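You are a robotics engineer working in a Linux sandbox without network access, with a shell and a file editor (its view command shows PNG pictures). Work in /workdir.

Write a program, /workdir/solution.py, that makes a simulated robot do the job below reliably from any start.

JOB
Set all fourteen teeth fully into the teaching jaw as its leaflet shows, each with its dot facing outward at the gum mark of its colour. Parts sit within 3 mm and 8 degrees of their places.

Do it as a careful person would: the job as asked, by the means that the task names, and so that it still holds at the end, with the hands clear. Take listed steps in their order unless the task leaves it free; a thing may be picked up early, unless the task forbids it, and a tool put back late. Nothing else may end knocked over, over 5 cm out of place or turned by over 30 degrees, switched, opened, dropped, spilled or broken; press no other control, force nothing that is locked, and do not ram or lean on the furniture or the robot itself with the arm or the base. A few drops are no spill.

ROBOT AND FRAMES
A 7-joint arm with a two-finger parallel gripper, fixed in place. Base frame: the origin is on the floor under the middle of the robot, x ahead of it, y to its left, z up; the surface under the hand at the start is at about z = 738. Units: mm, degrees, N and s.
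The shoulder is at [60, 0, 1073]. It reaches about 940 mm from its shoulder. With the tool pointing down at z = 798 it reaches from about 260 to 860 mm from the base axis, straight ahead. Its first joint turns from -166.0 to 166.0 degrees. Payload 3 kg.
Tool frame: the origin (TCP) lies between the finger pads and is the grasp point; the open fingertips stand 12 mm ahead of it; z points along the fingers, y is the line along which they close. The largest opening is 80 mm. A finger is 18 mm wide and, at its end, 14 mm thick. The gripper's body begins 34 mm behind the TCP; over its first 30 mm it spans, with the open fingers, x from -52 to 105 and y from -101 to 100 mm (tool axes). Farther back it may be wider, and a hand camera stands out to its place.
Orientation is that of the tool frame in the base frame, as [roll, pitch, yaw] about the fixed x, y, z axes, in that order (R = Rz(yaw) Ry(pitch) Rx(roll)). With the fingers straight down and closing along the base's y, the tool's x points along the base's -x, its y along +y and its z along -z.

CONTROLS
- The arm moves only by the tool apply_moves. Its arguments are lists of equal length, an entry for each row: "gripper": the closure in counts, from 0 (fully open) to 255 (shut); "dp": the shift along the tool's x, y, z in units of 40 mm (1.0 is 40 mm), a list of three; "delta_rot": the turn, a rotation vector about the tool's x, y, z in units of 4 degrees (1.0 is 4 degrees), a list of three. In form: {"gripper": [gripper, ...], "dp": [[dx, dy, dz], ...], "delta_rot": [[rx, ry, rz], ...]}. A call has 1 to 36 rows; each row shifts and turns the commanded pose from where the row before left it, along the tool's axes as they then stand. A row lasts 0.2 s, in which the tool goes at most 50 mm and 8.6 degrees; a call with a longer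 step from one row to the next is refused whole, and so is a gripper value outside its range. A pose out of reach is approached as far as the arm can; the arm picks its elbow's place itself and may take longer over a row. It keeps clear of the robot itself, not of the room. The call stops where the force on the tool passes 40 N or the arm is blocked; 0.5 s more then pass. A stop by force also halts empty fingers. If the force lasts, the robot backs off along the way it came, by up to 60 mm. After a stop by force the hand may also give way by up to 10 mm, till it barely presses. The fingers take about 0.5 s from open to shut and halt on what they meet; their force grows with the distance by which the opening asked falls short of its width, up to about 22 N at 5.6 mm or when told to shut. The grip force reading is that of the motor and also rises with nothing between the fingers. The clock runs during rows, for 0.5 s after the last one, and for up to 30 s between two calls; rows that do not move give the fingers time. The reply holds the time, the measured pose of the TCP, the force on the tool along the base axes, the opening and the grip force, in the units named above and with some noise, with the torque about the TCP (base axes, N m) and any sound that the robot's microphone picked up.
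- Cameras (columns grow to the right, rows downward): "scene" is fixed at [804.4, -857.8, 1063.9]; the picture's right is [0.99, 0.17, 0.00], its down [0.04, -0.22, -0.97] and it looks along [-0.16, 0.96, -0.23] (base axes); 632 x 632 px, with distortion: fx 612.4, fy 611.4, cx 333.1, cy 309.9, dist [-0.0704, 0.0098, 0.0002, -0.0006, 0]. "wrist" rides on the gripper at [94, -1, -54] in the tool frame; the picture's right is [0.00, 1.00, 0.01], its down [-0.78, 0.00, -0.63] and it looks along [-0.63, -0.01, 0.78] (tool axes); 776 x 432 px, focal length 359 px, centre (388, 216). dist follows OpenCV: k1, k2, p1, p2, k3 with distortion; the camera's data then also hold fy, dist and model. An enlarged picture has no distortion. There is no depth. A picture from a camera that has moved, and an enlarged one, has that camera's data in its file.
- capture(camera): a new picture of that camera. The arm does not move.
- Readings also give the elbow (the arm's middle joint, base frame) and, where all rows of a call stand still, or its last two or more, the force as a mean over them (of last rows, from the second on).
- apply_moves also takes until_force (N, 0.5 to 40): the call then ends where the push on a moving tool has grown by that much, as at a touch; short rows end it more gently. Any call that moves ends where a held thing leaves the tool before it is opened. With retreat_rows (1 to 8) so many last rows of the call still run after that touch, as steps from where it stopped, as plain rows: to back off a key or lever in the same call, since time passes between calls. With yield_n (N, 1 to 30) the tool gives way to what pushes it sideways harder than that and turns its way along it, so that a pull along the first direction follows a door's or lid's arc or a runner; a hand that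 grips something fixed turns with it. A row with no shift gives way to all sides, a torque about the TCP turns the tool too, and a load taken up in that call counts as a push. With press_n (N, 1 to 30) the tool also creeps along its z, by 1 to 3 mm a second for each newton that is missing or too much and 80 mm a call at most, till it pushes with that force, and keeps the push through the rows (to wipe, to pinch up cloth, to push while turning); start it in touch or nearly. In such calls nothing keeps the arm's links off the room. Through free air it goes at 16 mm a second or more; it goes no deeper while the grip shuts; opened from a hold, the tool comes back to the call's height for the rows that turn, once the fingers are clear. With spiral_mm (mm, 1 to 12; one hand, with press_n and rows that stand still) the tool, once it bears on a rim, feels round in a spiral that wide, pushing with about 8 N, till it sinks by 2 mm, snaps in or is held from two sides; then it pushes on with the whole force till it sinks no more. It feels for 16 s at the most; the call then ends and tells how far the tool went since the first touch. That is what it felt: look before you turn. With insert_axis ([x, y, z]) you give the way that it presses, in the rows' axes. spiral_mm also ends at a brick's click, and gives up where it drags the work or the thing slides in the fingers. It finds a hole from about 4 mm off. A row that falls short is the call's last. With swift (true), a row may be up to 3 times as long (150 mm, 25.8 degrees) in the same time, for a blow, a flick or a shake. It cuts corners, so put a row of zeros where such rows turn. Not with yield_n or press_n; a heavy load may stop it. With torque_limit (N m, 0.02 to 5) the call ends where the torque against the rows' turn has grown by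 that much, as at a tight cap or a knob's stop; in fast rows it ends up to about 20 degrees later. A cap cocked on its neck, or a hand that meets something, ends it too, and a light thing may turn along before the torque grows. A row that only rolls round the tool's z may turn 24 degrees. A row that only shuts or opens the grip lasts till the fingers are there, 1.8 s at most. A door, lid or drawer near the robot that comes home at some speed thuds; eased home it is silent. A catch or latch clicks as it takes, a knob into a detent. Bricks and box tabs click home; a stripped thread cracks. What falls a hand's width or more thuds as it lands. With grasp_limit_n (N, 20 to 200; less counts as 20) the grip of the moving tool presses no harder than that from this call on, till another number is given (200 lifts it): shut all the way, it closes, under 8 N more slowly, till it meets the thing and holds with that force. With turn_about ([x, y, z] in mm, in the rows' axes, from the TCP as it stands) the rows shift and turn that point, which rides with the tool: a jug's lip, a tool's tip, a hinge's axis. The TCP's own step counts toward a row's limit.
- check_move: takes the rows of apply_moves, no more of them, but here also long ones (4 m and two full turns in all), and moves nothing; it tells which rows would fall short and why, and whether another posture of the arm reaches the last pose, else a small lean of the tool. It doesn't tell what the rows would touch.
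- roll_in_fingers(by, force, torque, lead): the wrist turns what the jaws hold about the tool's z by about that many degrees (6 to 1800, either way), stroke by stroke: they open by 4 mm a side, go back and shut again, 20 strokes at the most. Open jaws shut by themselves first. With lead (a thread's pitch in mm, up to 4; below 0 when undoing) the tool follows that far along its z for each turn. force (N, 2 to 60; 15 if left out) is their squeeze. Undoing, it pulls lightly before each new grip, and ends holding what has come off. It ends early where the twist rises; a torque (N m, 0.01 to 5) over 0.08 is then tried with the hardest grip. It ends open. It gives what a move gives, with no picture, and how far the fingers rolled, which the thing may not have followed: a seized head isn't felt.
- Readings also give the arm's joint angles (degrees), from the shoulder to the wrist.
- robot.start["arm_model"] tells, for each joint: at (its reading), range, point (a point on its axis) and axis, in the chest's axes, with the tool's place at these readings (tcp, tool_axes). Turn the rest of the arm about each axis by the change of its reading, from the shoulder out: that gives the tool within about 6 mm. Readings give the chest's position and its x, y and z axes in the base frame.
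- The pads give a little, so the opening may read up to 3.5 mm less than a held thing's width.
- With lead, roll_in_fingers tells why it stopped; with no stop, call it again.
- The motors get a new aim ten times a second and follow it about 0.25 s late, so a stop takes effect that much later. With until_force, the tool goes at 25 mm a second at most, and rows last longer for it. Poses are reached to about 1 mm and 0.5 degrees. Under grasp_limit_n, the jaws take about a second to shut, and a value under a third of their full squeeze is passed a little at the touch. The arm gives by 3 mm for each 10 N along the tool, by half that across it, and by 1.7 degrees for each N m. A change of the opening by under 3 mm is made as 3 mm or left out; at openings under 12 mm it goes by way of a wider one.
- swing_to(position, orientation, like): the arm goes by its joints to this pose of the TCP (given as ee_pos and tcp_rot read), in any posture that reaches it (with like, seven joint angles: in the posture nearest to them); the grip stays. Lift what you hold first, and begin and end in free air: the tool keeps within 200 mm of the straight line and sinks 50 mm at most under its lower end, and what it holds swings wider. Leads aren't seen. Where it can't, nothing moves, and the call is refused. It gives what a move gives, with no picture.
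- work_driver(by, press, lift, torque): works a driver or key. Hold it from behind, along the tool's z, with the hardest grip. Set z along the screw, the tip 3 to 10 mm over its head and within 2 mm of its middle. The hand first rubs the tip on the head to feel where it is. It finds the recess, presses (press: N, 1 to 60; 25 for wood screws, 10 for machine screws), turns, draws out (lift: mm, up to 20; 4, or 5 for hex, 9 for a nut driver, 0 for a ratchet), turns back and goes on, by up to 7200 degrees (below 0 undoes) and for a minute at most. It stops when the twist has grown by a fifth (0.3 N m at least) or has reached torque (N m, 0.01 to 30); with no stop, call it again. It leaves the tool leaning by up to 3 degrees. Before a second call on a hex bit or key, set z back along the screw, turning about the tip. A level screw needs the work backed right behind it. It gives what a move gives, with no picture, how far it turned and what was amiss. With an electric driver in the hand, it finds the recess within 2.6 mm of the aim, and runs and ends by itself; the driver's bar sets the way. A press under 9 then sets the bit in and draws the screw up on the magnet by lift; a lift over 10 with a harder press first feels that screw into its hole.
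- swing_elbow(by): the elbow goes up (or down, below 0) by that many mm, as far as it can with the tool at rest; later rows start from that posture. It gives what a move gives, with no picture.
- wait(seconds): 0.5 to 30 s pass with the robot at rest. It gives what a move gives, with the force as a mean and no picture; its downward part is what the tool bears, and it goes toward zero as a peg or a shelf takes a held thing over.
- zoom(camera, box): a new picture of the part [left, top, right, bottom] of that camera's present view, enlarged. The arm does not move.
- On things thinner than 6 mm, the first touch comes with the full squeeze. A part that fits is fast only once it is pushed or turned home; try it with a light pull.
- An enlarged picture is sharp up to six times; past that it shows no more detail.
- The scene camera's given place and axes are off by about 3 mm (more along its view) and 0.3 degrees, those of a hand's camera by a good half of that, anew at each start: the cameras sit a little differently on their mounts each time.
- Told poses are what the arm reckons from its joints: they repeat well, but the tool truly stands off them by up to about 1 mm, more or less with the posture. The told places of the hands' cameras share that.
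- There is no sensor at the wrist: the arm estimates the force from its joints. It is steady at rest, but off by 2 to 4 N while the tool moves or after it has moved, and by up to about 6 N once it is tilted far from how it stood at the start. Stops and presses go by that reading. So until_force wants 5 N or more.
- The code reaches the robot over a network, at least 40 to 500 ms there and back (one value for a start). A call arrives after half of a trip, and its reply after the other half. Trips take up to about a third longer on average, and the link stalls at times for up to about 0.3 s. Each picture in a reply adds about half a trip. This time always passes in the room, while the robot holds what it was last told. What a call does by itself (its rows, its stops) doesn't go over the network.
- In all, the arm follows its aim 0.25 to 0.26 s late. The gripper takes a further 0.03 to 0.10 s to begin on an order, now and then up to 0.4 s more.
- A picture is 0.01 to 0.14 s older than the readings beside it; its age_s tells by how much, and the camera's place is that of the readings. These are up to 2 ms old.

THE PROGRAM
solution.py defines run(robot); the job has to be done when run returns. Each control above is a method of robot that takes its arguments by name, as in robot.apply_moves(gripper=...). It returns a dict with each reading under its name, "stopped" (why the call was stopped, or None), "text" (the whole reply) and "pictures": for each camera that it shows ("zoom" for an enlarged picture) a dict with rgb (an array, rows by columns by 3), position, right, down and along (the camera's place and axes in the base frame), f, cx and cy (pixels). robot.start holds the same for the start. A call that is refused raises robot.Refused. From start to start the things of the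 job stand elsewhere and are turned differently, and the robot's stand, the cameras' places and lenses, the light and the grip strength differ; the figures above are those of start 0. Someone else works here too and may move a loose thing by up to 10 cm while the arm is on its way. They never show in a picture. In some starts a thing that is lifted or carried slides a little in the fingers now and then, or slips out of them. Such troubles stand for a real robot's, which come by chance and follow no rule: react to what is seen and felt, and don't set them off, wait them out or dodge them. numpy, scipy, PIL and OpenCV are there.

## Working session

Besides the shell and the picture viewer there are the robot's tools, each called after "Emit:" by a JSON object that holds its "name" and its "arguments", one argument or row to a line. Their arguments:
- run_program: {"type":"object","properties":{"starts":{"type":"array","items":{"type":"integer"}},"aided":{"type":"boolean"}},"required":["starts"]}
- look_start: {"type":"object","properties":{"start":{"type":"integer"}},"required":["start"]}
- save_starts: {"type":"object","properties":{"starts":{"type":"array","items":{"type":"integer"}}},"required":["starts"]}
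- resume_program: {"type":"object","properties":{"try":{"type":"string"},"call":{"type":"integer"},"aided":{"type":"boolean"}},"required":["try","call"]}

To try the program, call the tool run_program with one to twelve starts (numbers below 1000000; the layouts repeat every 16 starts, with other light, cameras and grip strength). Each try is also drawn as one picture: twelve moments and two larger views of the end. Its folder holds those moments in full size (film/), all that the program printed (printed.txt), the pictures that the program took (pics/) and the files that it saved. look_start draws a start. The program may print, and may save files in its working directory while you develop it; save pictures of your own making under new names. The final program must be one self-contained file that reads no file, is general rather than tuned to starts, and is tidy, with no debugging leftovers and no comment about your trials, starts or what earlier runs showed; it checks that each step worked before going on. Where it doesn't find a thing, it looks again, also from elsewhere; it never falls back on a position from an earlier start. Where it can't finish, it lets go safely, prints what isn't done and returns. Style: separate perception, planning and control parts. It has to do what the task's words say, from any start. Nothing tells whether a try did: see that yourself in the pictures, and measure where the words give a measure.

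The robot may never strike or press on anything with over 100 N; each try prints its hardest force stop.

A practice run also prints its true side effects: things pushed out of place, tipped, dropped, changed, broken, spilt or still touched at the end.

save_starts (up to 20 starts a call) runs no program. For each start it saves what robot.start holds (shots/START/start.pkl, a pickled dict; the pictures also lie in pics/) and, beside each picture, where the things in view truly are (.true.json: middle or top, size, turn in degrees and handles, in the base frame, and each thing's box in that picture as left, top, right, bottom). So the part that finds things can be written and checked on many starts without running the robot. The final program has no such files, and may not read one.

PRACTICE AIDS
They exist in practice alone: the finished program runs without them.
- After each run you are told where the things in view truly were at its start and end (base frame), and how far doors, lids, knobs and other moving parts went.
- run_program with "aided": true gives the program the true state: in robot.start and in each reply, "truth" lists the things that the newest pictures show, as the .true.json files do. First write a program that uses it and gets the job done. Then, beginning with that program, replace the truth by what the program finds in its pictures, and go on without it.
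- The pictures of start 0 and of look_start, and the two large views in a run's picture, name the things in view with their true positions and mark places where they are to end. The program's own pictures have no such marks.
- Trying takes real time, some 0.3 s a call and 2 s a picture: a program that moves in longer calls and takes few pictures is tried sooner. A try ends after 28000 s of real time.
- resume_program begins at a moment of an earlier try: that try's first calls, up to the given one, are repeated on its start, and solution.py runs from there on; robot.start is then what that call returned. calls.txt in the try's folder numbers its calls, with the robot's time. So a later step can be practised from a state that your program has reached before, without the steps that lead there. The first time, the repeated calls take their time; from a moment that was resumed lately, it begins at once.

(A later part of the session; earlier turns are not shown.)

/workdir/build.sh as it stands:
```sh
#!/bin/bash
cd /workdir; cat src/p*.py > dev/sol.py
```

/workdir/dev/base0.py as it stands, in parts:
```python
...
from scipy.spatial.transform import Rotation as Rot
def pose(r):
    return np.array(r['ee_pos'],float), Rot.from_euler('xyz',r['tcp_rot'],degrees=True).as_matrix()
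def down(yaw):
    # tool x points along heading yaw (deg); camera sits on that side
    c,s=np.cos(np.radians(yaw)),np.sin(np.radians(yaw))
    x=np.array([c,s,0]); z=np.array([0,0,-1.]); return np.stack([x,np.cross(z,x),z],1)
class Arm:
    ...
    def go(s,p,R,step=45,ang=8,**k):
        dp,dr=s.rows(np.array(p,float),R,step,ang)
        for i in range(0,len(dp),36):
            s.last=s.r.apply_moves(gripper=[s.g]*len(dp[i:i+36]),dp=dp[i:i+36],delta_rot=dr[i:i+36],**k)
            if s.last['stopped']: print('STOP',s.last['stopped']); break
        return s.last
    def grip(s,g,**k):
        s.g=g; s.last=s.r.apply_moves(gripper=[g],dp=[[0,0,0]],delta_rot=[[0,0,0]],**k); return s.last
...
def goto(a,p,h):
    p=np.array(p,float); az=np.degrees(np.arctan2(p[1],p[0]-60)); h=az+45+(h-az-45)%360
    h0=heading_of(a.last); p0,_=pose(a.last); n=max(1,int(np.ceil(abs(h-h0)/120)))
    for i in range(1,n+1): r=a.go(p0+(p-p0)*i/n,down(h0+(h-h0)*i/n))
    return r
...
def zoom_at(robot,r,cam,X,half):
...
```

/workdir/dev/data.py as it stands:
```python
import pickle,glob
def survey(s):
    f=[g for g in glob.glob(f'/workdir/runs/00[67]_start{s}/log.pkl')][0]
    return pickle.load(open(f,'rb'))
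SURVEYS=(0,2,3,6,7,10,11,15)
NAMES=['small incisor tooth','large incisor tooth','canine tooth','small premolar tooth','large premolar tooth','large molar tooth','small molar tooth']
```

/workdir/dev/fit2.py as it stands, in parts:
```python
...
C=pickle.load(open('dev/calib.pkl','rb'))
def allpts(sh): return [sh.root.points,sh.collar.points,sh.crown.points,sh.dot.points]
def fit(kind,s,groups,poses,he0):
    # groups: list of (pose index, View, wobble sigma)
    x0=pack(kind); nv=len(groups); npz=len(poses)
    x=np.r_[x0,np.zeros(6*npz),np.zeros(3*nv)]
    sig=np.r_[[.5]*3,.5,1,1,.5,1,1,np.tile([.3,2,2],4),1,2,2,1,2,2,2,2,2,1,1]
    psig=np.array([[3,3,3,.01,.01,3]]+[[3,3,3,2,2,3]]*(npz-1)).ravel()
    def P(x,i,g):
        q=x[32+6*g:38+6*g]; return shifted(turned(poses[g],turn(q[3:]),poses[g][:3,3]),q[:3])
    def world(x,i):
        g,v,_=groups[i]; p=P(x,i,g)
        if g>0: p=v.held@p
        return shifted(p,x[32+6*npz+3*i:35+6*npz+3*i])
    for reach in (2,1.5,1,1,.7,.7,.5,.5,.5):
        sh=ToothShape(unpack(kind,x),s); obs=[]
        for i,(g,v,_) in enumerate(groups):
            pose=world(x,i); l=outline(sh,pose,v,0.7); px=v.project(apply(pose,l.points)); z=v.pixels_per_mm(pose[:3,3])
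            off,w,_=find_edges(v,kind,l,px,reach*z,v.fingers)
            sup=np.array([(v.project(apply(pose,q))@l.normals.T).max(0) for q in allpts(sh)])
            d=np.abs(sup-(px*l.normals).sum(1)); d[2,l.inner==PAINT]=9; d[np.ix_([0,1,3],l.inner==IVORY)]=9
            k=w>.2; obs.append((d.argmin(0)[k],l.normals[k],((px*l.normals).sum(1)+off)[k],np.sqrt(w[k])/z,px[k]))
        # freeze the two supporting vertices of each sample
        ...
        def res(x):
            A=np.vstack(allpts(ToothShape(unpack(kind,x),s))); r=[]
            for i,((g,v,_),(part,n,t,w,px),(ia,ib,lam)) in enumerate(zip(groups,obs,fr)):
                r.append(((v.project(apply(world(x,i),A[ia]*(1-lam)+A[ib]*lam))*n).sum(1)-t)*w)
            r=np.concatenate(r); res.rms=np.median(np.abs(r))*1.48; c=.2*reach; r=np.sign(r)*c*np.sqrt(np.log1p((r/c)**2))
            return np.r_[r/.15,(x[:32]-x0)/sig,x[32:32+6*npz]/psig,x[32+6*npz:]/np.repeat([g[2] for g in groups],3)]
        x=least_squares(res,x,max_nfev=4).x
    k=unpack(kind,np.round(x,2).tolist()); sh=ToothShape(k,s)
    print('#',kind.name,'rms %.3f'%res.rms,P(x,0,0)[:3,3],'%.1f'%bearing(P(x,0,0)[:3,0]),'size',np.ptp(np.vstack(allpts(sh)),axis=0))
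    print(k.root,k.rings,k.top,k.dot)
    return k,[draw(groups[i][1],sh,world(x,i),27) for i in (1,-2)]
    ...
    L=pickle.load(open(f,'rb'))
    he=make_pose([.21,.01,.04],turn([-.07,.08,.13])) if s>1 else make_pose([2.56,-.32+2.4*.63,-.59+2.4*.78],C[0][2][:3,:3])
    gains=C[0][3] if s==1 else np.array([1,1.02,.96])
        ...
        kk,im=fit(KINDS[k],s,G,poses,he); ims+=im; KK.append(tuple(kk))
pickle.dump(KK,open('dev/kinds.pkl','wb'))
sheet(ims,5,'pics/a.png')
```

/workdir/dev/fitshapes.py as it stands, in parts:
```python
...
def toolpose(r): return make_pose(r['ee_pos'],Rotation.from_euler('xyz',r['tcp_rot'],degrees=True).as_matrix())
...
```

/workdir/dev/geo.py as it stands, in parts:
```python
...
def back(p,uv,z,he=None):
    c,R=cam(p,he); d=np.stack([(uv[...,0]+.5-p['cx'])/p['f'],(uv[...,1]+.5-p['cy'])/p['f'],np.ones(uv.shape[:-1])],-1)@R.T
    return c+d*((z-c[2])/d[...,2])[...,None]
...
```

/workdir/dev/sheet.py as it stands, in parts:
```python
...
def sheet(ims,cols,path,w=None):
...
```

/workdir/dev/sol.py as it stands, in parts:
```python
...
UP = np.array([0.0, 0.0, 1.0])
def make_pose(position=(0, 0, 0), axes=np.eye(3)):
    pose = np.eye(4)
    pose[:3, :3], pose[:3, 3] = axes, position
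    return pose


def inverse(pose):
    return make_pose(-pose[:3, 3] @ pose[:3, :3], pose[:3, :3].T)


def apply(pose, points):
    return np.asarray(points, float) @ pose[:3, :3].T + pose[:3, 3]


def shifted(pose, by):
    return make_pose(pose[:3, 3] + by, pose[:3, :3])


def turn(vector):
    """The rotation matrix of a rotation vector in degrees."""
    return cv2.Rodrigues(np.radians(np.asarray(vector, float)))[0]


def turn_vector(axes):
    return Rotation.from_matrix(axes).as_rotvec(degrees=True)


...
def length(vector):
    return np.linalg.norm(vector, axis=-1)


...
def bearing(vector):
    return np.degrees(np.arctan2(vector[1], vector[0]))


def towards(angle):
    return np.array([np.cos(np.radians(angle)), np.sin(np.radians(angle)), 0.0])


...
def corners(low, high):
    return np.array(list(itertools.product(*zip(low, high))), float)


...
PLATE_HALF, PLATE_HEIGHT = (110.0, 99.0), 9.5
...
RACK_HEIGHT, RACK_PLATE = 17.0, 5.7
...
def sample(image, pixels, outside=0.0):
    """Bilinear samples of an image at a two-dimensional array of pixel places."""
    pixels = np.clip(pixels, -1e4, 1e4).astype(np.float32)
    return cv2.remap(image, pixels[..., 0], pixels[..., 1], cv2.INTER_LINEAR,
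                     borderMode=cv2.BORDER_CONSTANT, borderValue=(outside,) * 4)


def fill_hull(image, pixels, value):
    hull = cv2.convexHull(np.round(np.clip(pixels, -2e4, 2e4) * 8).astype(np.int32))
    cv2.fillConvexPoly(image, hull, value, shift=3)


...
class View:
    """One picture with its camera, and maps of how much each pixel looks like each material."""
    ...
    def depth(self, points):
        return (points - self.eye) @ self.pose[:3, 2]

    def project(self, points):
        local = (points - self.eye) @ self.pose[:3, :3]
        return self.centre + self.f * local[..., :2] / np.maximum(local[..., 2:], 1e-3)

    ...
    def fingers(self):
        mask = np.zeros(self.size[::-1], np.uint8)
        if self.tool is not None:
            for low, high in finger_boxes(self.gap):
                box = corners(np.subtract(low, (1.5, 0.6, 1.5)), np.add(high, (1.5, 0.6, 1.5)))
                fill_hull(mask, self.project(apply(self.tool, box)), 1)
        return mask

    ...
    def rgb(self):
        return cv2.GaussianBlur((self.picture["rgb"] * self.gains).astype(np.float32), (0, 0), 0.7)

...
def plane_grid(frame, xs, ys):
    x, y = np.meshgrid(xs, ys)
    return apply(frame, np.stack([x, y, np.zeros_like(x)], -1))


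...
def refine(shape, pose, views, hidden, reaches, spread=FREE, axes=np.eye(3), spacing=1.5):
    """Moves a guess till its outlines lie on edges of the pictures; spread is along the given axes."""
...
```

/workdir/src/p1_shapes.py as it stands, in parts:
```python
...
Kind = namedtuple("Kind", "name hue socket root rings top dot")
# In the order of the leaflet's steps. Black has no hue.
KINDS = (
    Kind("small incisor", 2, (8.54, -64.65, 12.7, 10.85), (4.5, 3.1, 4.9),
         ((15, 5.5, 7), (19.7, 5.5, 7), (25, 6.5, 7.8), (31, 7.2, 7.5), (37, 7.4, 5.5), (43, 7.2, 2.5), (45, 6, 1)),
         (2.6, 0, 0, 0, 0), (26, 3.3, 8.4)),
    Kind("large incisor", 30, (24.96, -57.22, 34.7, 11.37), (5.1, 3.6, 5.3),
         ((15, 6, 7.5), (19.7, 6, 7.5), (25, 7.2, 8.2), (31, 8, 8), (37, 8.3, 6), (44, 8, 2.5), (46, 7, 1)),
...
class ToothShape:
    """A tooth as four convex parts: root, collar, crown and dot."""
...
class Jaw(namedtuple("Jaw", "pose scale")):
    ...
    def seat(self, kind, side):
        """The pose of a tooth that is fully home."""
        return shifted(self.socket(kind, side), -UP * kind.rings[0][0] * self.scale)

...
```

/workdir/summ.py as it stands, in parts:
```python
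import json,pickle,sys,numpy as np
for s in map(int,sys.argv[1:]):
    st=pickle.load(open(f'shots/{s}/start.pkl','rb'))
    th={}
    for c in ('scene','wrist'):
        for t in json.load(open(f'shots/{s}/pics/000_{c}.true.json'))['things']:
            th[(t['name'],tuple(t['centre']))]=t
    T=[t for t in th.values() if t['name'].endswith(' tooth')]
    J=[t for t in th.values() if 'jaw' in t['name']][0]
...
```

```bash
cd /workdir && python3 - <<'E'
s=open('dev/fit2.py').read()
s=s.replace("-.32+2.4*.63,-.59+2.4*.78","-.32-3.5*.63,-.59+3.5*.78")
s=s.replace("def allpts","""import json
SZ={n:[] for n in NAMES}
for i in range(16):
    th=json.load(open(f'shots/{i}/pics/000_scene.true.json'))['things']; sc=(th[0]['size'][0]+th[0]['size'][1])/(220+197.6)
    for t in th:
        if t['name'] in SZ: SZ[t['name']].append(np.array(t['size'])/sc)
SZ={n:np.mean(v,0) for n,v in SZ.items()}
def allpts""")
s=s.replace("sig=np.r_[[.5]*3,.5,1,1,.5,1,1,np.tile([.3,2,2],4),1,2,2,1,2,2,2,2,2,1,1]","sig=np.r_[[.5]*3,.5,.5,.5,.5,.5,.5,np.tile([.3,.4,.4],4),.5,.5,.5,.5,.5,.5,.5,.5,1,.2,.3]")
s=s.replace("    for reach in (2,1.5,1,1,.7,.7,.5,.5,.5):","""    x0[29]=x[29]=19.6+.3*(SZ[kind.name+' tooth'][2]-19.6); x0[30]=x[30]=2.8
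    for reach in (2,2,1.5,1.5,1,1,1,.7,.7,.5,.5,.5):""")
s=s.replace("return np.r_[r/.15,","return np.r_[r/.15,(np.ptp(A,axis=0)/s-SZ[kind.name+' tooth'])[::2]/.05,")
s=s.replace("'size',np.ptp(np.vstack(allpts(sh)),axis=0))","'size',np.ptp(np.vstack(allpts(sh)),axis=0)/s,SZ[kind.name+' tooth'])")
open('dev/fit2.py','w').write(s)
E
export OMP_NUM_THREADS=1 && python3 dev/fit2.py
```

```text
# small incisor rms 0.090 [320.07 379.65 737.61] -19.5 size [15.06 16.48 44.88] [14.98 16.13 44.88]
(4.28, 3.33, 4.88) ((14.91, 5.86, 7.16), (19.66, 6.13, 7.43), (24.54, 6.64, 8.2), (31.07, 7.26, 7.91), (36.94, 7.53, 5.5), (43.78, 7.31, 2.09), (44.59, 6.18, 1.1)) (2.51, -0.15, 0.36, 0.12, 0.05) (27.21, 2.9, 8.29)
# large incisor rms 0.090 [602.85 145.98 737.19] -174.3 size [16.92 17.71 45.79] [16.83 17.23 45.8 ]
(4.93, 3.76, 5.2) ((14.97, 6.65, 7.71), (19.72, 6.75, 7.98), (24.27, 7.46, 8.83), (31.48, 8.08, 8.56), (37.01, 8.46, 6.26), (44.59, 8.32, 2.39), (45.45, 7.48, 1.84)) (2.44, -0.16, 0.34, 0.24, 0.08) (27.72, 2.92, 8.89)
# canine rms 0.159 [ 651.33 -148.32  735.99] 72.9 size [19.04 21.29 49.45] [19.03 20.99 49.45]
(5.81, 4.33, 6.36) ((14.95, 7.69, 9.27), (20.24, 7.98, 9.9), (25.0, 8.2, 10.0), (31.82, 9.34, 10.62), (39.18, 9.52, 8.1), (45.34, 5.96, 4.25), (48.89, 1.78, 1.98)) (2.51, -0.45, 0.63, 0.39, -0.09) (28.9, 2.82, 10.74)
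# small premolar rms 0.152 [647.14  40.32 736.26] -50.3 size [19.1  21.77 43.32] [19.08 21.4  43.32]
(5.77, 4.31, 6.49) ((14.62, 7.58, 9.53), (19.87, 7.91, 9.9), (24.47, 8.75, 10.85), (31.35, 9.54, 10.81), (37.61, 9.55, 9.92), (40.34, 7.35, 8.34), (41.19, 4.0, 6.0)) (2.49, 0.14, -0.86, -1.43, -0.16) (26.67, 2.85, 10.91)
# large premolar rms 0.163 [592.08 -37.27 736.04] 48.9 size [20.98 24.26 42.  ] [20.99 23.77 41.98]
(6.41, 4.75, 7.19) ((14.52, 8.43, 10.63), (19.61, 8.44, 10.99), (23.98, 9.93, 12.09), (31.28, 10.49, 12.08), (35.95, 10.46, 11.43), (38.56, 8.72, 10.2), (41.06, 5.91, 7.57)) (2.38, -0.11, -0.38, -0.76, -0.2) (26.54, 2.81, 12.17)
# large molar rms 0.119 [ 754.21 -274.98  735.87] -87.2 size [31.56 29.76 40.44] [31.64 29.03 40.42]
(9.83, 6.95, 8.94) ((14.82, 12.32, 13.24), (19.76, 12.56, 13.31), (23.18, 14.14, 14.8), (30.8, 15.78, 14.87), (35.3, 15.4, 14.17), (37.83, 12.78, 12.22), (38.69, 10.0, 9.0)) (2.69, -0.28, 0.05, 0.75, -1.71) (26.09, 2.82, 14.9)
# small molar rms 0.111 [ 795.33 -211.3   736.05] -95.5 size [29.02 28.07 38.88] [29.03 27.59 38.86]
(8.97, 6.36, 8.42) ((15.02, 11.21, 12.46), (19.66, 11.59, 12.55), (22.87, 12.84, 13.96), (29.86, 14.51, 14.03), (34.57, 13.8, 13.05), (36.4, 11.93, 11.81), (37.35, 9.0, 8.5)) (2.78, -0.25, 0.45, 0.61, -1.21) (25.67, 2.81, 14.12)
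```

```bash
cd /workdir
sed -i 's/3\.5\*\.63,-\.59+3\.5\*\.78/1.4*.63+.3,-.59+1.4*.78+.25/' dev/fit2.py && export OMP_NUM_THREADS=1 && python3 dev/fit2.py | grep '^#'
cat > dev/putkinds.py <<'E'
import pickle,re
K=pickle.load(open('dev/kinds.pkl','rb'))
f=lambda t,d=1:'('+', '.join(('%.*f'%(d,v+0.0)).replace('-0.0','0.0') if abs(v)>=.05 else '0.0' for v in t)+')'
o='KINDS = (\n'
for n,h,s,r,ri,t,d in K:
    o+=f'    Kind("{n}", {h}, {s}, {f(r,2)},\n         ('+', '.join(map(f,ri[:4]))+',\n          '+', '.join(map(f,ri[4:]))+f'),\n         {f(t)}, {f(d)}),\n'
s=open('src/p1_shapes.py').read()
s=re.sub(r'KINDS = \(\n.*?\n\)\n',o+')\n',s,flags=re.S,count=1)
open('src/p1_shapes.py','w').write(s)
E
python3 dev/putkinds.py; ./build.sh
cat dev/sol.py > solution.py; sed 's/^def pose(/def pose0(/; s/=pose(/=pose0(/g' dev/base0.py >> solution.py; cat >> solution.py <<'E'
def tp(r): return make_pose(r['ee_pos'],Rotation.from_euler('xyz',r['tcp_rot'],degrees=True).as_matrix())
def run(robot):
    np.set_printoptions(precision=2,suppress=True,linewidth=200)
    a=Arm(robot); log=[]
    T=robot.start['truth']
    def still(): a.last=robot.wait(seconds=0.5); return a.last
    def fine(P,n=3,say=False):
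        for i in range(n):
            r=a.go(P[:3,3],P[:3,:3],step=15); e=inverse(P)@tp(r)
            if say: print('   err',e[:3,3],turn_vector(e[:3,:3]))
            if length(e[:3,3])<.2: break
        return r
    jaw=Jaw(make_pose([521.9,149.9,769.3],turn(UP*-134.1)),1.0)
    he=make_pose([2.56,-.9,.75],turn([-0.03,-0.08,0.07])); gains=np.array([1.02,.98,1])
    goto(a,[450,100,1050],180)
    for k,x0,off,dyaw in ((2,651,(0,0),0),(3,647,(1.3,0),0),(4,592,(0,1.3),0),(5,754,(0,0),4)):
        t=[t for t in T if t['centre'][0]==x0][0]; c=t['centre']; sh=ToothShape(KINDS[k],1); h=t['yaw']
        goto(a,[c[0],c[1],850],h); a.grip(int(255*(1-(t['size'][1]+14)/80)))
        goto(a,[c[0],c[1],810],h); r=still(); o=zoom_at(robot,r,'wrist',c,32); v=View(o['pictures']['zoom'],he,gains,tp(r),r['finger_gap'])
        P=refine(sh,make_pose([c[0],c[1],738.2],turn(UP*h)),[v],[v.fingers],(2,1,1,.5),(5,5,.1,.01,.01,10)); h=bearing(P[:3,0])
        G=make_pose(P[:3,3]+UP*31,down(h)); fine(G,say=k==2); r=a.grip(255); print(t['name'],P[:3,3],h,'gap',r['finger_gap'],r['finger_force'])
        held=inverse(tp(r))@P
        goto(a,[c[0],c[1],850],h)
        S=jaw.seat(KINDS[k],1); hs=bearing(S[:3,0]); goto(a,[S[0,3],S[1,3],850],hs)
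        fine(shifted(S,UP*25)@inverse(held),1); r=still()
        o=zoom_at(robot,r,'wrist',S[:3,3]+UP*35,40); v=View(o['pictures']['zoom'],he,gains,tp(r),r['finger_gap']); log.append((k,r,v.picture))
        Q=refine(sh,tp(r)@held,[v],[v.fingers],(2,1,1,.5),(1,1,1,3,3,5),tp(r)[:3,:3]); h2=inverse(tp(r))@Q
        print('  held',held[:3,3],h2[:3,3],turn_vector(h2[:3,:3]@held[:3,:3].T))
        held=h2; tgt=S@make_pose([off[0],off[1],0],turn(UP*dyaw))
        fine(shifted(tgt,UP*17)@inverse(held),say=k==2); r=still(); f0=np.array(r['wrist_force']); print('  f0',f0)
        out=[]
        for i in range(11):
            r=a.last=robot.apply_moves(gripper=[255]*3,dp=[[0,0,.05],[0,0,0],[0,0,0]],delta_rot=[[0,0,0]]*3); e=inverse(S)@tp(r)@held; f=(np.array(r['wrist_force'])-f0)@S[:3,:3]
            out.append('%.1f,%.1f,%.1f F%.0f,%.0f,%.1f'%(*e[:3,3],*f)+(' '+r['text'].split('sound')[1][:40] if 'sound' in r['text'] else ''))
            if f[2]>22: break
        print('  ',' | '.join(out))
        a.grip(int(255*(1-(t['size'][1]+10)/80))); a.go(tp(a.last)[:3,3]+UP*50,tp(a.last)[:3,:3]); r=still(); o=zoom_at(robot,r,'wrist',S[:3,3]+UP*25,40)
        print('  ',[(x['centre'],x['yaw'],x['tilt'],x['foot_top_z']) for x in o['truth'] if x['name'] in (t['name'],'teaching jaw')],S[:3,3],hs); log.append((k,r,o['pictures']['zoom']))
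    pickle.dump(log,open('log.pkl','wb'))
E
```

```text
# small incisor rms 0.090 [320.07 379.65 737.61] -19.5 size [15.06 16.48 44.88] [14.98 16.13 44.88]
# large incisor rms 0.090 [602.85 145.98 737.19] -174.3 size [16.92 17.71 45.79] [16.83 17.23 45.8 ]
# canine rms 0.149 [ 651.35 -148.34  738.58] 72.7 size [19.04 21.3  49.45] [19.03 20.99 49.45]
# small premolar rms 0.150 [647.17  40.34 738.74] -50.4 size [19.1  21.73 43.34] [19.08 21.4  43.32]
# large premolar rms 0.159 [592.08 -37.26 738.65] 48.8 size [20.96 24.21 41.99] [20.99 23.77 41.98]
# large molar rms 0.107 [ 754.24 -274.97  738.61] -87.1 size [31.58 29.58 40.43] [31.64 29.03 40.42]
# small molar rms 0.112 [ 795.32 -211.25  738.42] -95.6 size [28.96 28.01 38.87] [29.03 27.59 38.86]
```

Emit:
{"name": "run_program", "arguments": {
  "starts": [0],
  "aided": true
}}

```text
start 0: the program ran to its end; ended at 169 s after 132 calls; force stops 0; side effects: none; picture: runs/008_start0/film.png
truly, at the start (base frame, mm): teaching jaw middle [522.0, 150.0, 754.0], turned -134.0 degrees; small incisor tooth middle [289.0, 320.0, 745.0], turned -79.0 degrees; small incisor tooth middle [749.0, 81.0, 761.0], turned -168.0 degrees; large incisor tooth middle [861.0, -25.0, 761.0], turned -11.0 degrees; large incisor tooth middle [259.0, 347.0, 746.0], turned -18.0 degrees; canine tooth middle [391.0, 194.0, 763.0], turned 26.0 degrees; canine tooth middle [651.0, -149.0, 763.0], turned 73.0 degrees; small premolar tooth middle [647.0, 40.0, 760.0], turned -51.0 degrees; small premolar tooth middle [541.0, 323.0, 760.0], turned 29.0 degrees; large premolar tooth middle [296.0, 454.0, 759.0], turned 43.0 degrees; large premolar tooth middle [592.0, -37.0, 759.0], turned 49.0 degrees; large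 molar tooth middle [295.0, 289.0, 759.0], turned 156.0 degrees; large molar tooth middle [754.0, -275.0, 759.0], turned -87.0 degrees; small molar tooth middle [795.0, -212.0, 758.0], turned -96.0 degrees; small molar tooth middle [425.0, 448.0, 758.0], turned 105.0 degrees; tooth rack middle [403.0, 349.0, 747.0], turned -41.0 degrees
truly, at the end (base frame, mm): teaching jaw middle [522.0, 150.0, 754.0], turned -134.0 degrees; small incisor tooth middle [289.0, 320.0, 745.0], turned -79.0 degrees; small incisor tooth middle [749.0, 81.0, 761.0], turned -168.0 degrees; large incisor tooth middle [861.0, -25.0, 761.0], turned -11.0 degrees; large incisor tooth middle [259.0, 347.0, 746.0], turned -18.0 degrees; canine tooth middle [391.0, 194.0, 763.0], turned 26.0 degrees; canine tooth middle [463.0, 151.0, 780.0], turned -87.0 degrees; small premolar tooth middle [468.0, 130.0, 777.0], turned -74.0 degrees; small premolar tooth middle [541.0, 323.0, 760.0], turned 29.0 degrees; large premolar tooth middle [296.0, 454.0, 759.0], turned 43.0 degrees; large premolar tooth middle [476.0, 110.0, 777.0], turned -65.0 degrees; large molar tooth middle [295.0, 289.0, 759.0], turned 156.0 degrees; large molar tooth middle [489.0, 85.0, 776.0], turned -56.0 degrees; small molar tooth middle [795.0, -212.0, 758.0], turned -96.0 degrees; small molar tooth middle [425.0, 448.0, 758.0], turned 105.0 degrees; tooth rack middle [403.0, 349.0, 747.0], turned -41.0 degrees
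6 30.5 ] [-0.37  0.35 30.3 ] [-0.44 -1.36 -2.99]
   err [-0.45  0.01 -0.01] [-0.18  0.35  0.04]
   err [-0.35  0.02  0.29] [-0.28 -0.15  0.05]
   err [0.52 0.38 0.41] [ 0.22 -0.15  0.05]
  f0 [ 0.9  0.1 -0.4]
   0.4,0.1,15.1 F0,0,0.1 | -0.2,-0.2,14.1 F-1,-1,2.4 | -0.7,-0.2,13.6 F-3,-3,6.7 | 0.2,-0.2,9.4 F-1,-2,0.6 | 0.1,-0.2,8.6 F-0,-2,3.2 | 0.3,-0.1,7.6 F-0,-3,5.9 | 0.3,-0.2,4.8 F-2,-3,4.3 | 0.0,0.1,3.2 F-3,-3,6.1 | 0.1,-0.0,1.1 F-3,-2,5.4 | 0.1,-0.1,1.0 F-2,-4,10.4 | -0.1,0.2,0.8 F-2,-5,15.3
   [([522.0, 150.0, 754.0], -134.0, 0, [738.0, 770.0]), ([391.0, 194.0, 763.0], 26.0, 0, [738.0, 788.0]), ([463.0, 151.0, 780.0], -87.0, 0, [756.0, 805.0])] [463.12 151.65 754.3 ] -83.5
small premolar tooth [647.28  40.48 738.2 ] -48.63429058713479 gap 20.4 22.3
  held [ 0.26  0.1  31.1 ] [-0.51 -0.08 30.78] [-0.05 -0.91 -1.22]
  f0 [ 1.1 -0.2  0.6]
   1.4,-0.3,15.3 F-1,0,1.2 | 1.0,-0.2,14.8 F-2,-1,5.0 | 0.8,0.3,14.1 F-3,-2,8.7 | 1.8,-0.1,9.8 F-1,-1,0.5 | 1.8,-0.3,8.7 F-1,-3,6.7 | 1.6,0.0,8.3 F-1,-4,9.1 | 1.4,0.3,6.6 F-0,-3,9.2 | 1.1,0.1,4.5 F-3,-4,9.8 | 0.9,0.2,2.1 F-4,-4,9.2 | 0.8,0.2,0.6 F-3,-3,11.0 | 0.8,0.3,0.5 F-3,-5,16.5
   [([522.0, 150.0, 754.0], -134.0, 0, [738.0, 770.0]), ([468.0, 131.0, 777.0], -74.0, 0, [756.0, 799.0]), ([541.0, 323.0, 760.0], 29.0, 0, [738.0, 782.0])] [467.63 130.82 754.6 ] -72.8
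large premolar tooth [591.96 -37.45 738.2 ] 51.476687414396224 gap 22.6 22.4
  held [-0.07 -0.23 31.01] [-0.69  0.27 30.73] [-0.23 -0.67 -0.39]
  f0 [ 1.5 -1.5 -0.2]
   -0.0,1.8,15.5 F0,0,-0.5 | -0.1,2.0,15.3 F-0,-1,3.9 | -0.1,2.1,15.3 F-1,-1,9.9 | -0.1,2.1,15.2 F-1,-3,15.3 | -0.1,2.4,15.2 F-2,-6,21.1 | -0.1,2.4,14.9 F-2,-6,22.7
   [([522.0, 150.0, 754.0], -134.0, 0, [738.0, 770.0]), ([296.0, 454.0, 759.0], 43.0, 0, [738.0, 780.0]), ([476.0, 110.0, 777.0], -65.0, 0, [756.0, 798.0])] [475.72 110.07 754.7 ] -65.00000000000001
large molar tooth [ 754.35 -274.61  738.2 ] -87.49406913005605 gap 27.8 22.2
  held [-0.   -0.54 31.  ] [-0.36  0.5  30.7 ] [ 0.24 -0.13 -1.48]
  f0 [ 0.2 -0.5 -0.2]
   0.5,-0.9,15.6 F0,1,0.1 | 0.0,-0.6,13.6 F-3,1,2.7 | -0.3,-0.4,13.3 F-2,0,4.7 | -0.2,0.0,13.2 F-4,-2,11.6 | -0.2,0.2,13.0 F-5,-2,15.5 | 0.0,0.0,8.2 F-4,2,7.7 | 0.0,0.3,6.2 F-5,1,7.2 | 0.1,0.2,4.3 F-4,2,7.1 | 0.1,0.4,1.7 F-2,2,7.3 | -0.0,0.0,0.8 F-5,2,9.4 | -0.0,0.1,0.8 F-6,-1,16.5
   [([522.0, 150.0, 754.0], -134.0, 0, [738.0, 770.0]), ([295.0, 289.0, 759.0], 156.0, 0, [739.0, 779.0]), ([489.0, 85.0, 776.0], -56.0, 0, [756.0, 796.0])] [489.42  85.17 754.5 ] -57.400000000000006
```

```bash
cd /workdir
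cat > src/p5_table.py <<'E'
# =============================================================================================
# Perception: the table, the leaflet stands behind the work, and the racks
# =============================================================================================

MAP_CELL = 2.0
RACK_HALF = (100.5, 58.0)
RACK_CUPS = np.array([(x, -30.0, 0) for x in (-75, -25, 25, 75)] + [(x, 30.0, 0) for x in (-50, 0, 50)])
RACK_CUP_HALF = 13.5

Rack = namedtuple("Rack", "pose overturned")


def chroma(rgb):
    return np.log((rgb[..., ::2] + 5) / (rgb[..., 1:2] + 5))


def mosaic(views, images, grid):
    """The mean of per-view images over the points of a grid; nearer views count more."""
    total, weights = 0.0, 1e-9
    for view, image in zip(views, images):
        pixels = view.project(grid)
        weight = (sample(view.fingers, pixels, 1) == 0) * (view.depth(grid) > 50) * (400 / length(grid - view.eye)) ** 3
        total = total + np.atleast_3d(sample(image, pixels)) * weight[..., None]
        weights = weights + weight[..., None]
    return np.float32(total / weights)


def surfaces(views, jaw):
    """For each view, three maps: bare table, cream card and mint-green rack."""
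    xs = np.arange(-330, 331, 6.0)
    around = plane_grid(make_pose([*jaw.pose[:2, 3], jaw.table]), xs, xs)
    samples = [sample(view.rgb * (1 - view.fingers[..., None]), view.project(around)).reshape(-1, 3) for view in views]
    samples = [colours[colours.min(1) > 35] for colours in samples]
    colours = np.vstack(samples)
    cool = colours[chroma(colours)[:, 0] < -0.03]
    tint = np.median(chroma(cool[cool[:, 1] <= np.percentile(cool[:, 1], 70)]), 0)
    maps = []
    for view, colours in zip(views, samples):
        alike = colours[length(chroma(colours) - tint) < 0.07]
        smooth = cv2.GaussianBlur(view.rgb, (0, 0), 1.0)
        shade, hue = smooth[..., 1] / np.median((alike if len(alike) > 50 else cool)[:, 1]), chroma(smooth)
        rack = (shade > 1.35) & (hue[..., 0] < -0.07) & (hue[..., 1] < 0.06)
        card = (shade > 1.05) & (np.abs(hue[..., 0] - 0.03) < 0.07) & (np.abs(hue[..., 1] + 0.07) < 0.11)
        bare = (length(hue - tint) < np.clip(0.6 * length(tint), 0.06, 0.1)) & (shade > 0.35) & (shade < 1.7) & ~rack
        maps.append(np.dstack([bare, card, rack]).astype(np.float32))
    return maps


class Table:
    """The work strip. Its frame lies under the jaw, with x along the table and y toward the stands."""

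    def __init__(self, views, jaw):
        self.z, self.scale = jaw.table, jaw.scale
        maps = surfaces(views, jaw)
        self.frame = self._find_frame(views, maps, np.r_[jaw.pose[:2, 3], self.z])
        self.xs, self.ys = np.arange(-640, 641, MAP_CELL), np.arange(-340, 341, MAP_CELL)
        self.grid = plane_grid(self.frame, self.xs, self.ys)
        bare, card, _ = cv2.split(mosaic(views, maps, self.grid))
        on_plate = (np.abs(apply(inverse(jaw.pose), self.grid)[..., :2]) < np.multiply(PLATE_HALF, jaw.scale) + 4).all(-1)
        self.feet = self._find_feet(bare, card * ~on_plate)
        self.racks = self._find_racks(views, maps)
        self.top = self._find_top((bare > 0.5) & (self.ys[:, None] < self.feet))
        self.to_edge = ndimage.distance_transform_edt(self.top) * MAP_CELL

    @staticmethod
    def _find_frame(views, maps, origin):
        """The table's long edges are the direction along which its outline is sharpest."""
        xs = np.arange(-520, 521, 4.0)
        grid = plane_grid(make_pose(origin), xs, xs)
        points = (grid - origin)[(mosaic(views, maps, grid)[..., 0] > 0.5) & (length(grid - origin) < 520)]
        points = points + np.random.default_rng(0).uniform(-2, 2, points.shape)

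        def sharpness(angle):
            profile = np.histogram(points @ towards(angle), np.arange(-520, 521, 4))[0].astype(float)
            return np.sum(ndimage.gaussian_filter1d(profile, 1.5, order=1) ** 2)

        return make_pose(origin, turn(UP * (max(bearing(origin) + np.arange(-50, 51), key=sharpness) - 90)))

    def _find_feet(self, bare, card):
        """For each x, the y at which the bare table gives way to the card of a stand."""
        bare, card = (ndimage.uniform_filter(a, (4, 9)) for a in (bare, card))
        beyond = np.roll(ndimage.uniform_filter1d(card, 20, axis=0), -12, 0)
        onset = (np.roll(card, -3, 0) - np.roll(card, 3, 0)) * (0.15 + np.roll(bare, 5, 0)) * beyond
        onset[self.ys < 60] = 0
        found = onset.max(0) > 0.15
        if found.sum() < 60:
            return np.full(len(self.xs), self.ys[-1])
        feet = ndimage.median_filter(self.ys[onset.argmax(0)][found], 51, mode="mirror") - 3.0
        return ndimage.minimum_filter1d(np.interp(self.xs, self.xs[found], feet), 15)

    def _find_top(self, bare):
        """The table's top: the hull of the bare parts, continued under the stands."""
        pieces, count = ndimage.label(ndimage.binary_opening(bare, np.ones((7, 7))))
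        sizes = ndimage.sum(bare, pieces, np.arange(count + 1)) * (np.arange(count + 1) > 0)
        rows, columns = np.nonzero((sizes > 0.1 * sizes.max())[pieces])
        widths = np.bincount(rows, minlength=len(self.ys))
        front = np.argmax(widths > 0.45 * widths.max())
        depths = np.bincount(columns[rows >= front], minlength=len(self.xs))
        left, right = np.nonzero(depths > 25)[0][[0, -1]]
        top = np.zeros(bare.shape, bool)
        top[front:, max(left, 1):min(right, len(self.xs) - 1)] = True
        return top

    def _find_racks(self, views, maps):
        mint = mosaic(views, maps, self.grid + UP * RACK_PLATE * self.scale)[..., 2]
        filled = cv2.morphologyEx(np.float32(mint > 0.5), cv2.MORPH_CLOSE, np.ones((21, 21)))
        half = int(62 * self.scale)
        rectangle = corners((-RACK_HALF[0], -RACK_HALF[1], 0), (*RACK_HALF, 0)) * self.scale / MAP_CELL
        racks = []
        for _ in range(2):
            best, pose = 0.5, None
            for yaw in range(0, 180, 2):
                template = np.zeros((2 * half + 1,) * 2, np.float32)
                fill_hull(template, (rectangle @ turn(UP * yaw).T)[:, :2] + half, 1.0)
                _, match, _, (u, v) = cv2.minMaxLoc(cv2.matchTemplate(filled, template / template.sum(), cv2.TM_CCORR))
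                if match > best:
                    best, pose = match, make_pose(self.grid[v + half, u + half], self.frame[:3, :3] @ turn(UP * yaw))
            if pose is None:
                break
            local = apply(inverse(pose), self.grid) / self.scale
            filled[(np.abs(local[..., :2]) < np.add(RACK_HALF, 8)).all(-1)] = 0
            # The cups show as dark spots on the plate; an overturned rack shows none.
            plain = [np.mean([mint[length(local - way * cup) < 11].mean() for cup in RACK_CUPS]) for way in (1, -1)]
            racks.append(Rack(pose @ make_pose(axes=turn(UP * 180 * np.argmin(plain))), min(plain) > 0.8))
        return racks

    def local(self, points):
        return apply(inverse(self.frame), points)

    def edge_distance(self, points):
        """How far points lie inside the table's edges."""
        cells = np.round((self.local(points)[..., :2] - (self.xs[0], self.ys[0])) / MAP_CELL).astype(int)
        return self.to_edge[np.clip(cells[..., 1], 0, len(self.ys) - 1), np.clip(cells[..., 0], 0, len(self.xs) - 1)]

    def stand_distance(self, points):
        """How far points lie from the room that a stand fills, whichever way round it faces."""
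        x, y, z = np.moveaxis(self.local(points), -1, 0)
        before = np.interp(x, self.xs, self.feet) - y
        slopes = np.minimum(0.87 * (before + 0.577 * np.maximum(z - 5, 0)), 0.95 * (before + 10 + 0.32 * z))
        overhang = np.maximum(0.87 * (before + 198 - 0.577 * z), before + 33)
        return np.maximum(np.minimum(slopes, overhang), z - 287)

    def in_strip(self, point):
        return self.edge_distance(point) > 0 and self.stand_distance(np.r_[point[:2], self.z]) > -15

    def middle_line(self, x):
        front = self.ys[self.top.any(1).argmax()]
        return apply(self.frame, (x, (front + np.median(self.feet)) / 2, 0))


E
./build.sh; cat >> dev/data.py <<'E'
def views(s):
    import sol; from fitshapes import toolpose
    T,L=survey(s); p,sc,c,g=pickle.load(open('/workdir/dev/calib.pkl','rb'))[s]
    return T,sol.Jaw(p,sc),[sol.View(p,c,g,toolpose(r),r['finger_gap']) for _,r,p in L[:14]]
E
cat > dev/t_table.py <<'E'
import sys,pickle,time; sys.path.insert(0,'dev')
from sol import *; from data import *; from sheet import sheet
def drawtable(tb,V,scale):
    im=mosaic(V,[v.rgb for v in V],tb.grid).clip(0,255).astype(np.uint8); m=mosaic(V,surfaces(V,jaw),tb.grid)
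    px=lambda P:np.round((tb.local(P)[...,:2]-(tb.xs[0],tb.ys[0]))/2).astype(np.int32)
    im[np.clip(((tb.feet-tb.ys[0])/2).round().astype(int),0,340),np.arange(len(tb.xs))]=(255,0,0)
    im[(tb.to_edge>0)&(tb.to_edge<3)]=(255,255,0)
    for r in tb.racks:
        cv2.polylines(im,[cv2.convexHull(px(apply(r.pose,corners((-100.5,-58,0),(100.5,58,0))*scale)))],True,(255,0,255))
        if not r.overturned:
            for c in px(apply(r.pose,RACK_CUPS*scale)): cv2.circle(im,tuple(map(int,c)),7,(0,0,255))
    return im[::-1][60:290]
if __name__=='__main__':
  ims=[]
  for s in SURVEYS:
    T,jaw,V=views(s); t0=time.time(); tb=Table(V[:5],jaw); print(s,bearing(tb.frame[:3,0]),[(r.pose[:2,3],round(bearing(r.pose[:3,0])),r.overturned) for r in tb.racks],[(t['centre'],t['yaw']) for t in T if 'rack' in t['name']],'%.1f'%(time.time()-t0))
    ims.append(drawtable(tb,V[:5],jaw.scale))
  sheet(ims,2,'pics/a.png')
E
export OMP_NUM_THREADS=1; python3 dev/t_table.py
```

```text
0 -45.98109394115379 [(array([753.1 , -57.81]), -46, np.False_), (array([402.21, 348.48]), -42, np.False_)] [([403.0, 349.0, 747.0], -41.0)] 1.0
2 -6.860606821832221 [(array([586.6 , 499.01]), -163, np.True_), (array([ 24.8 , 534.37]), -5, np.False_)] [([579.0, 490.0, 755.0], -164.0)] 0.8
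3 -42.61216865212185 [(array([263.95, 535.35]), -57, np.False_), (array([663.07, 162.75]), -51, np.False_)] [([664.0, 163.0, 742.0], -50.0)] 0.7
6 -47.5995093388509 [(array([754.43, 162.46]), -44, np.False_), (array([385.24, 543.05]), -54, np.False_)] [] 0.7
7 -37.13428644704289 [] [] 0.5
10 -49.27964531315269 [(array([782.49, -25.87]), -39, np.False_), (array([438.39, 416.82]), -53, np.False_)] [([440.0, 419.0, 757.0], -54.0)] 0.7
11 -48.97157174906238 [(array([400.92, 394.68]), -49, np.False_), (array([705.94, -71.62]), -49, np.False_)] [([401.0, 397.0, 754.0], -47.0)] 0.9
15 -41.58951361818989 [(array([347.74, 381.86]), -26, np.False_), (array([714.4 ,  29.69]), -36, np.False_)] [] 0.8
```

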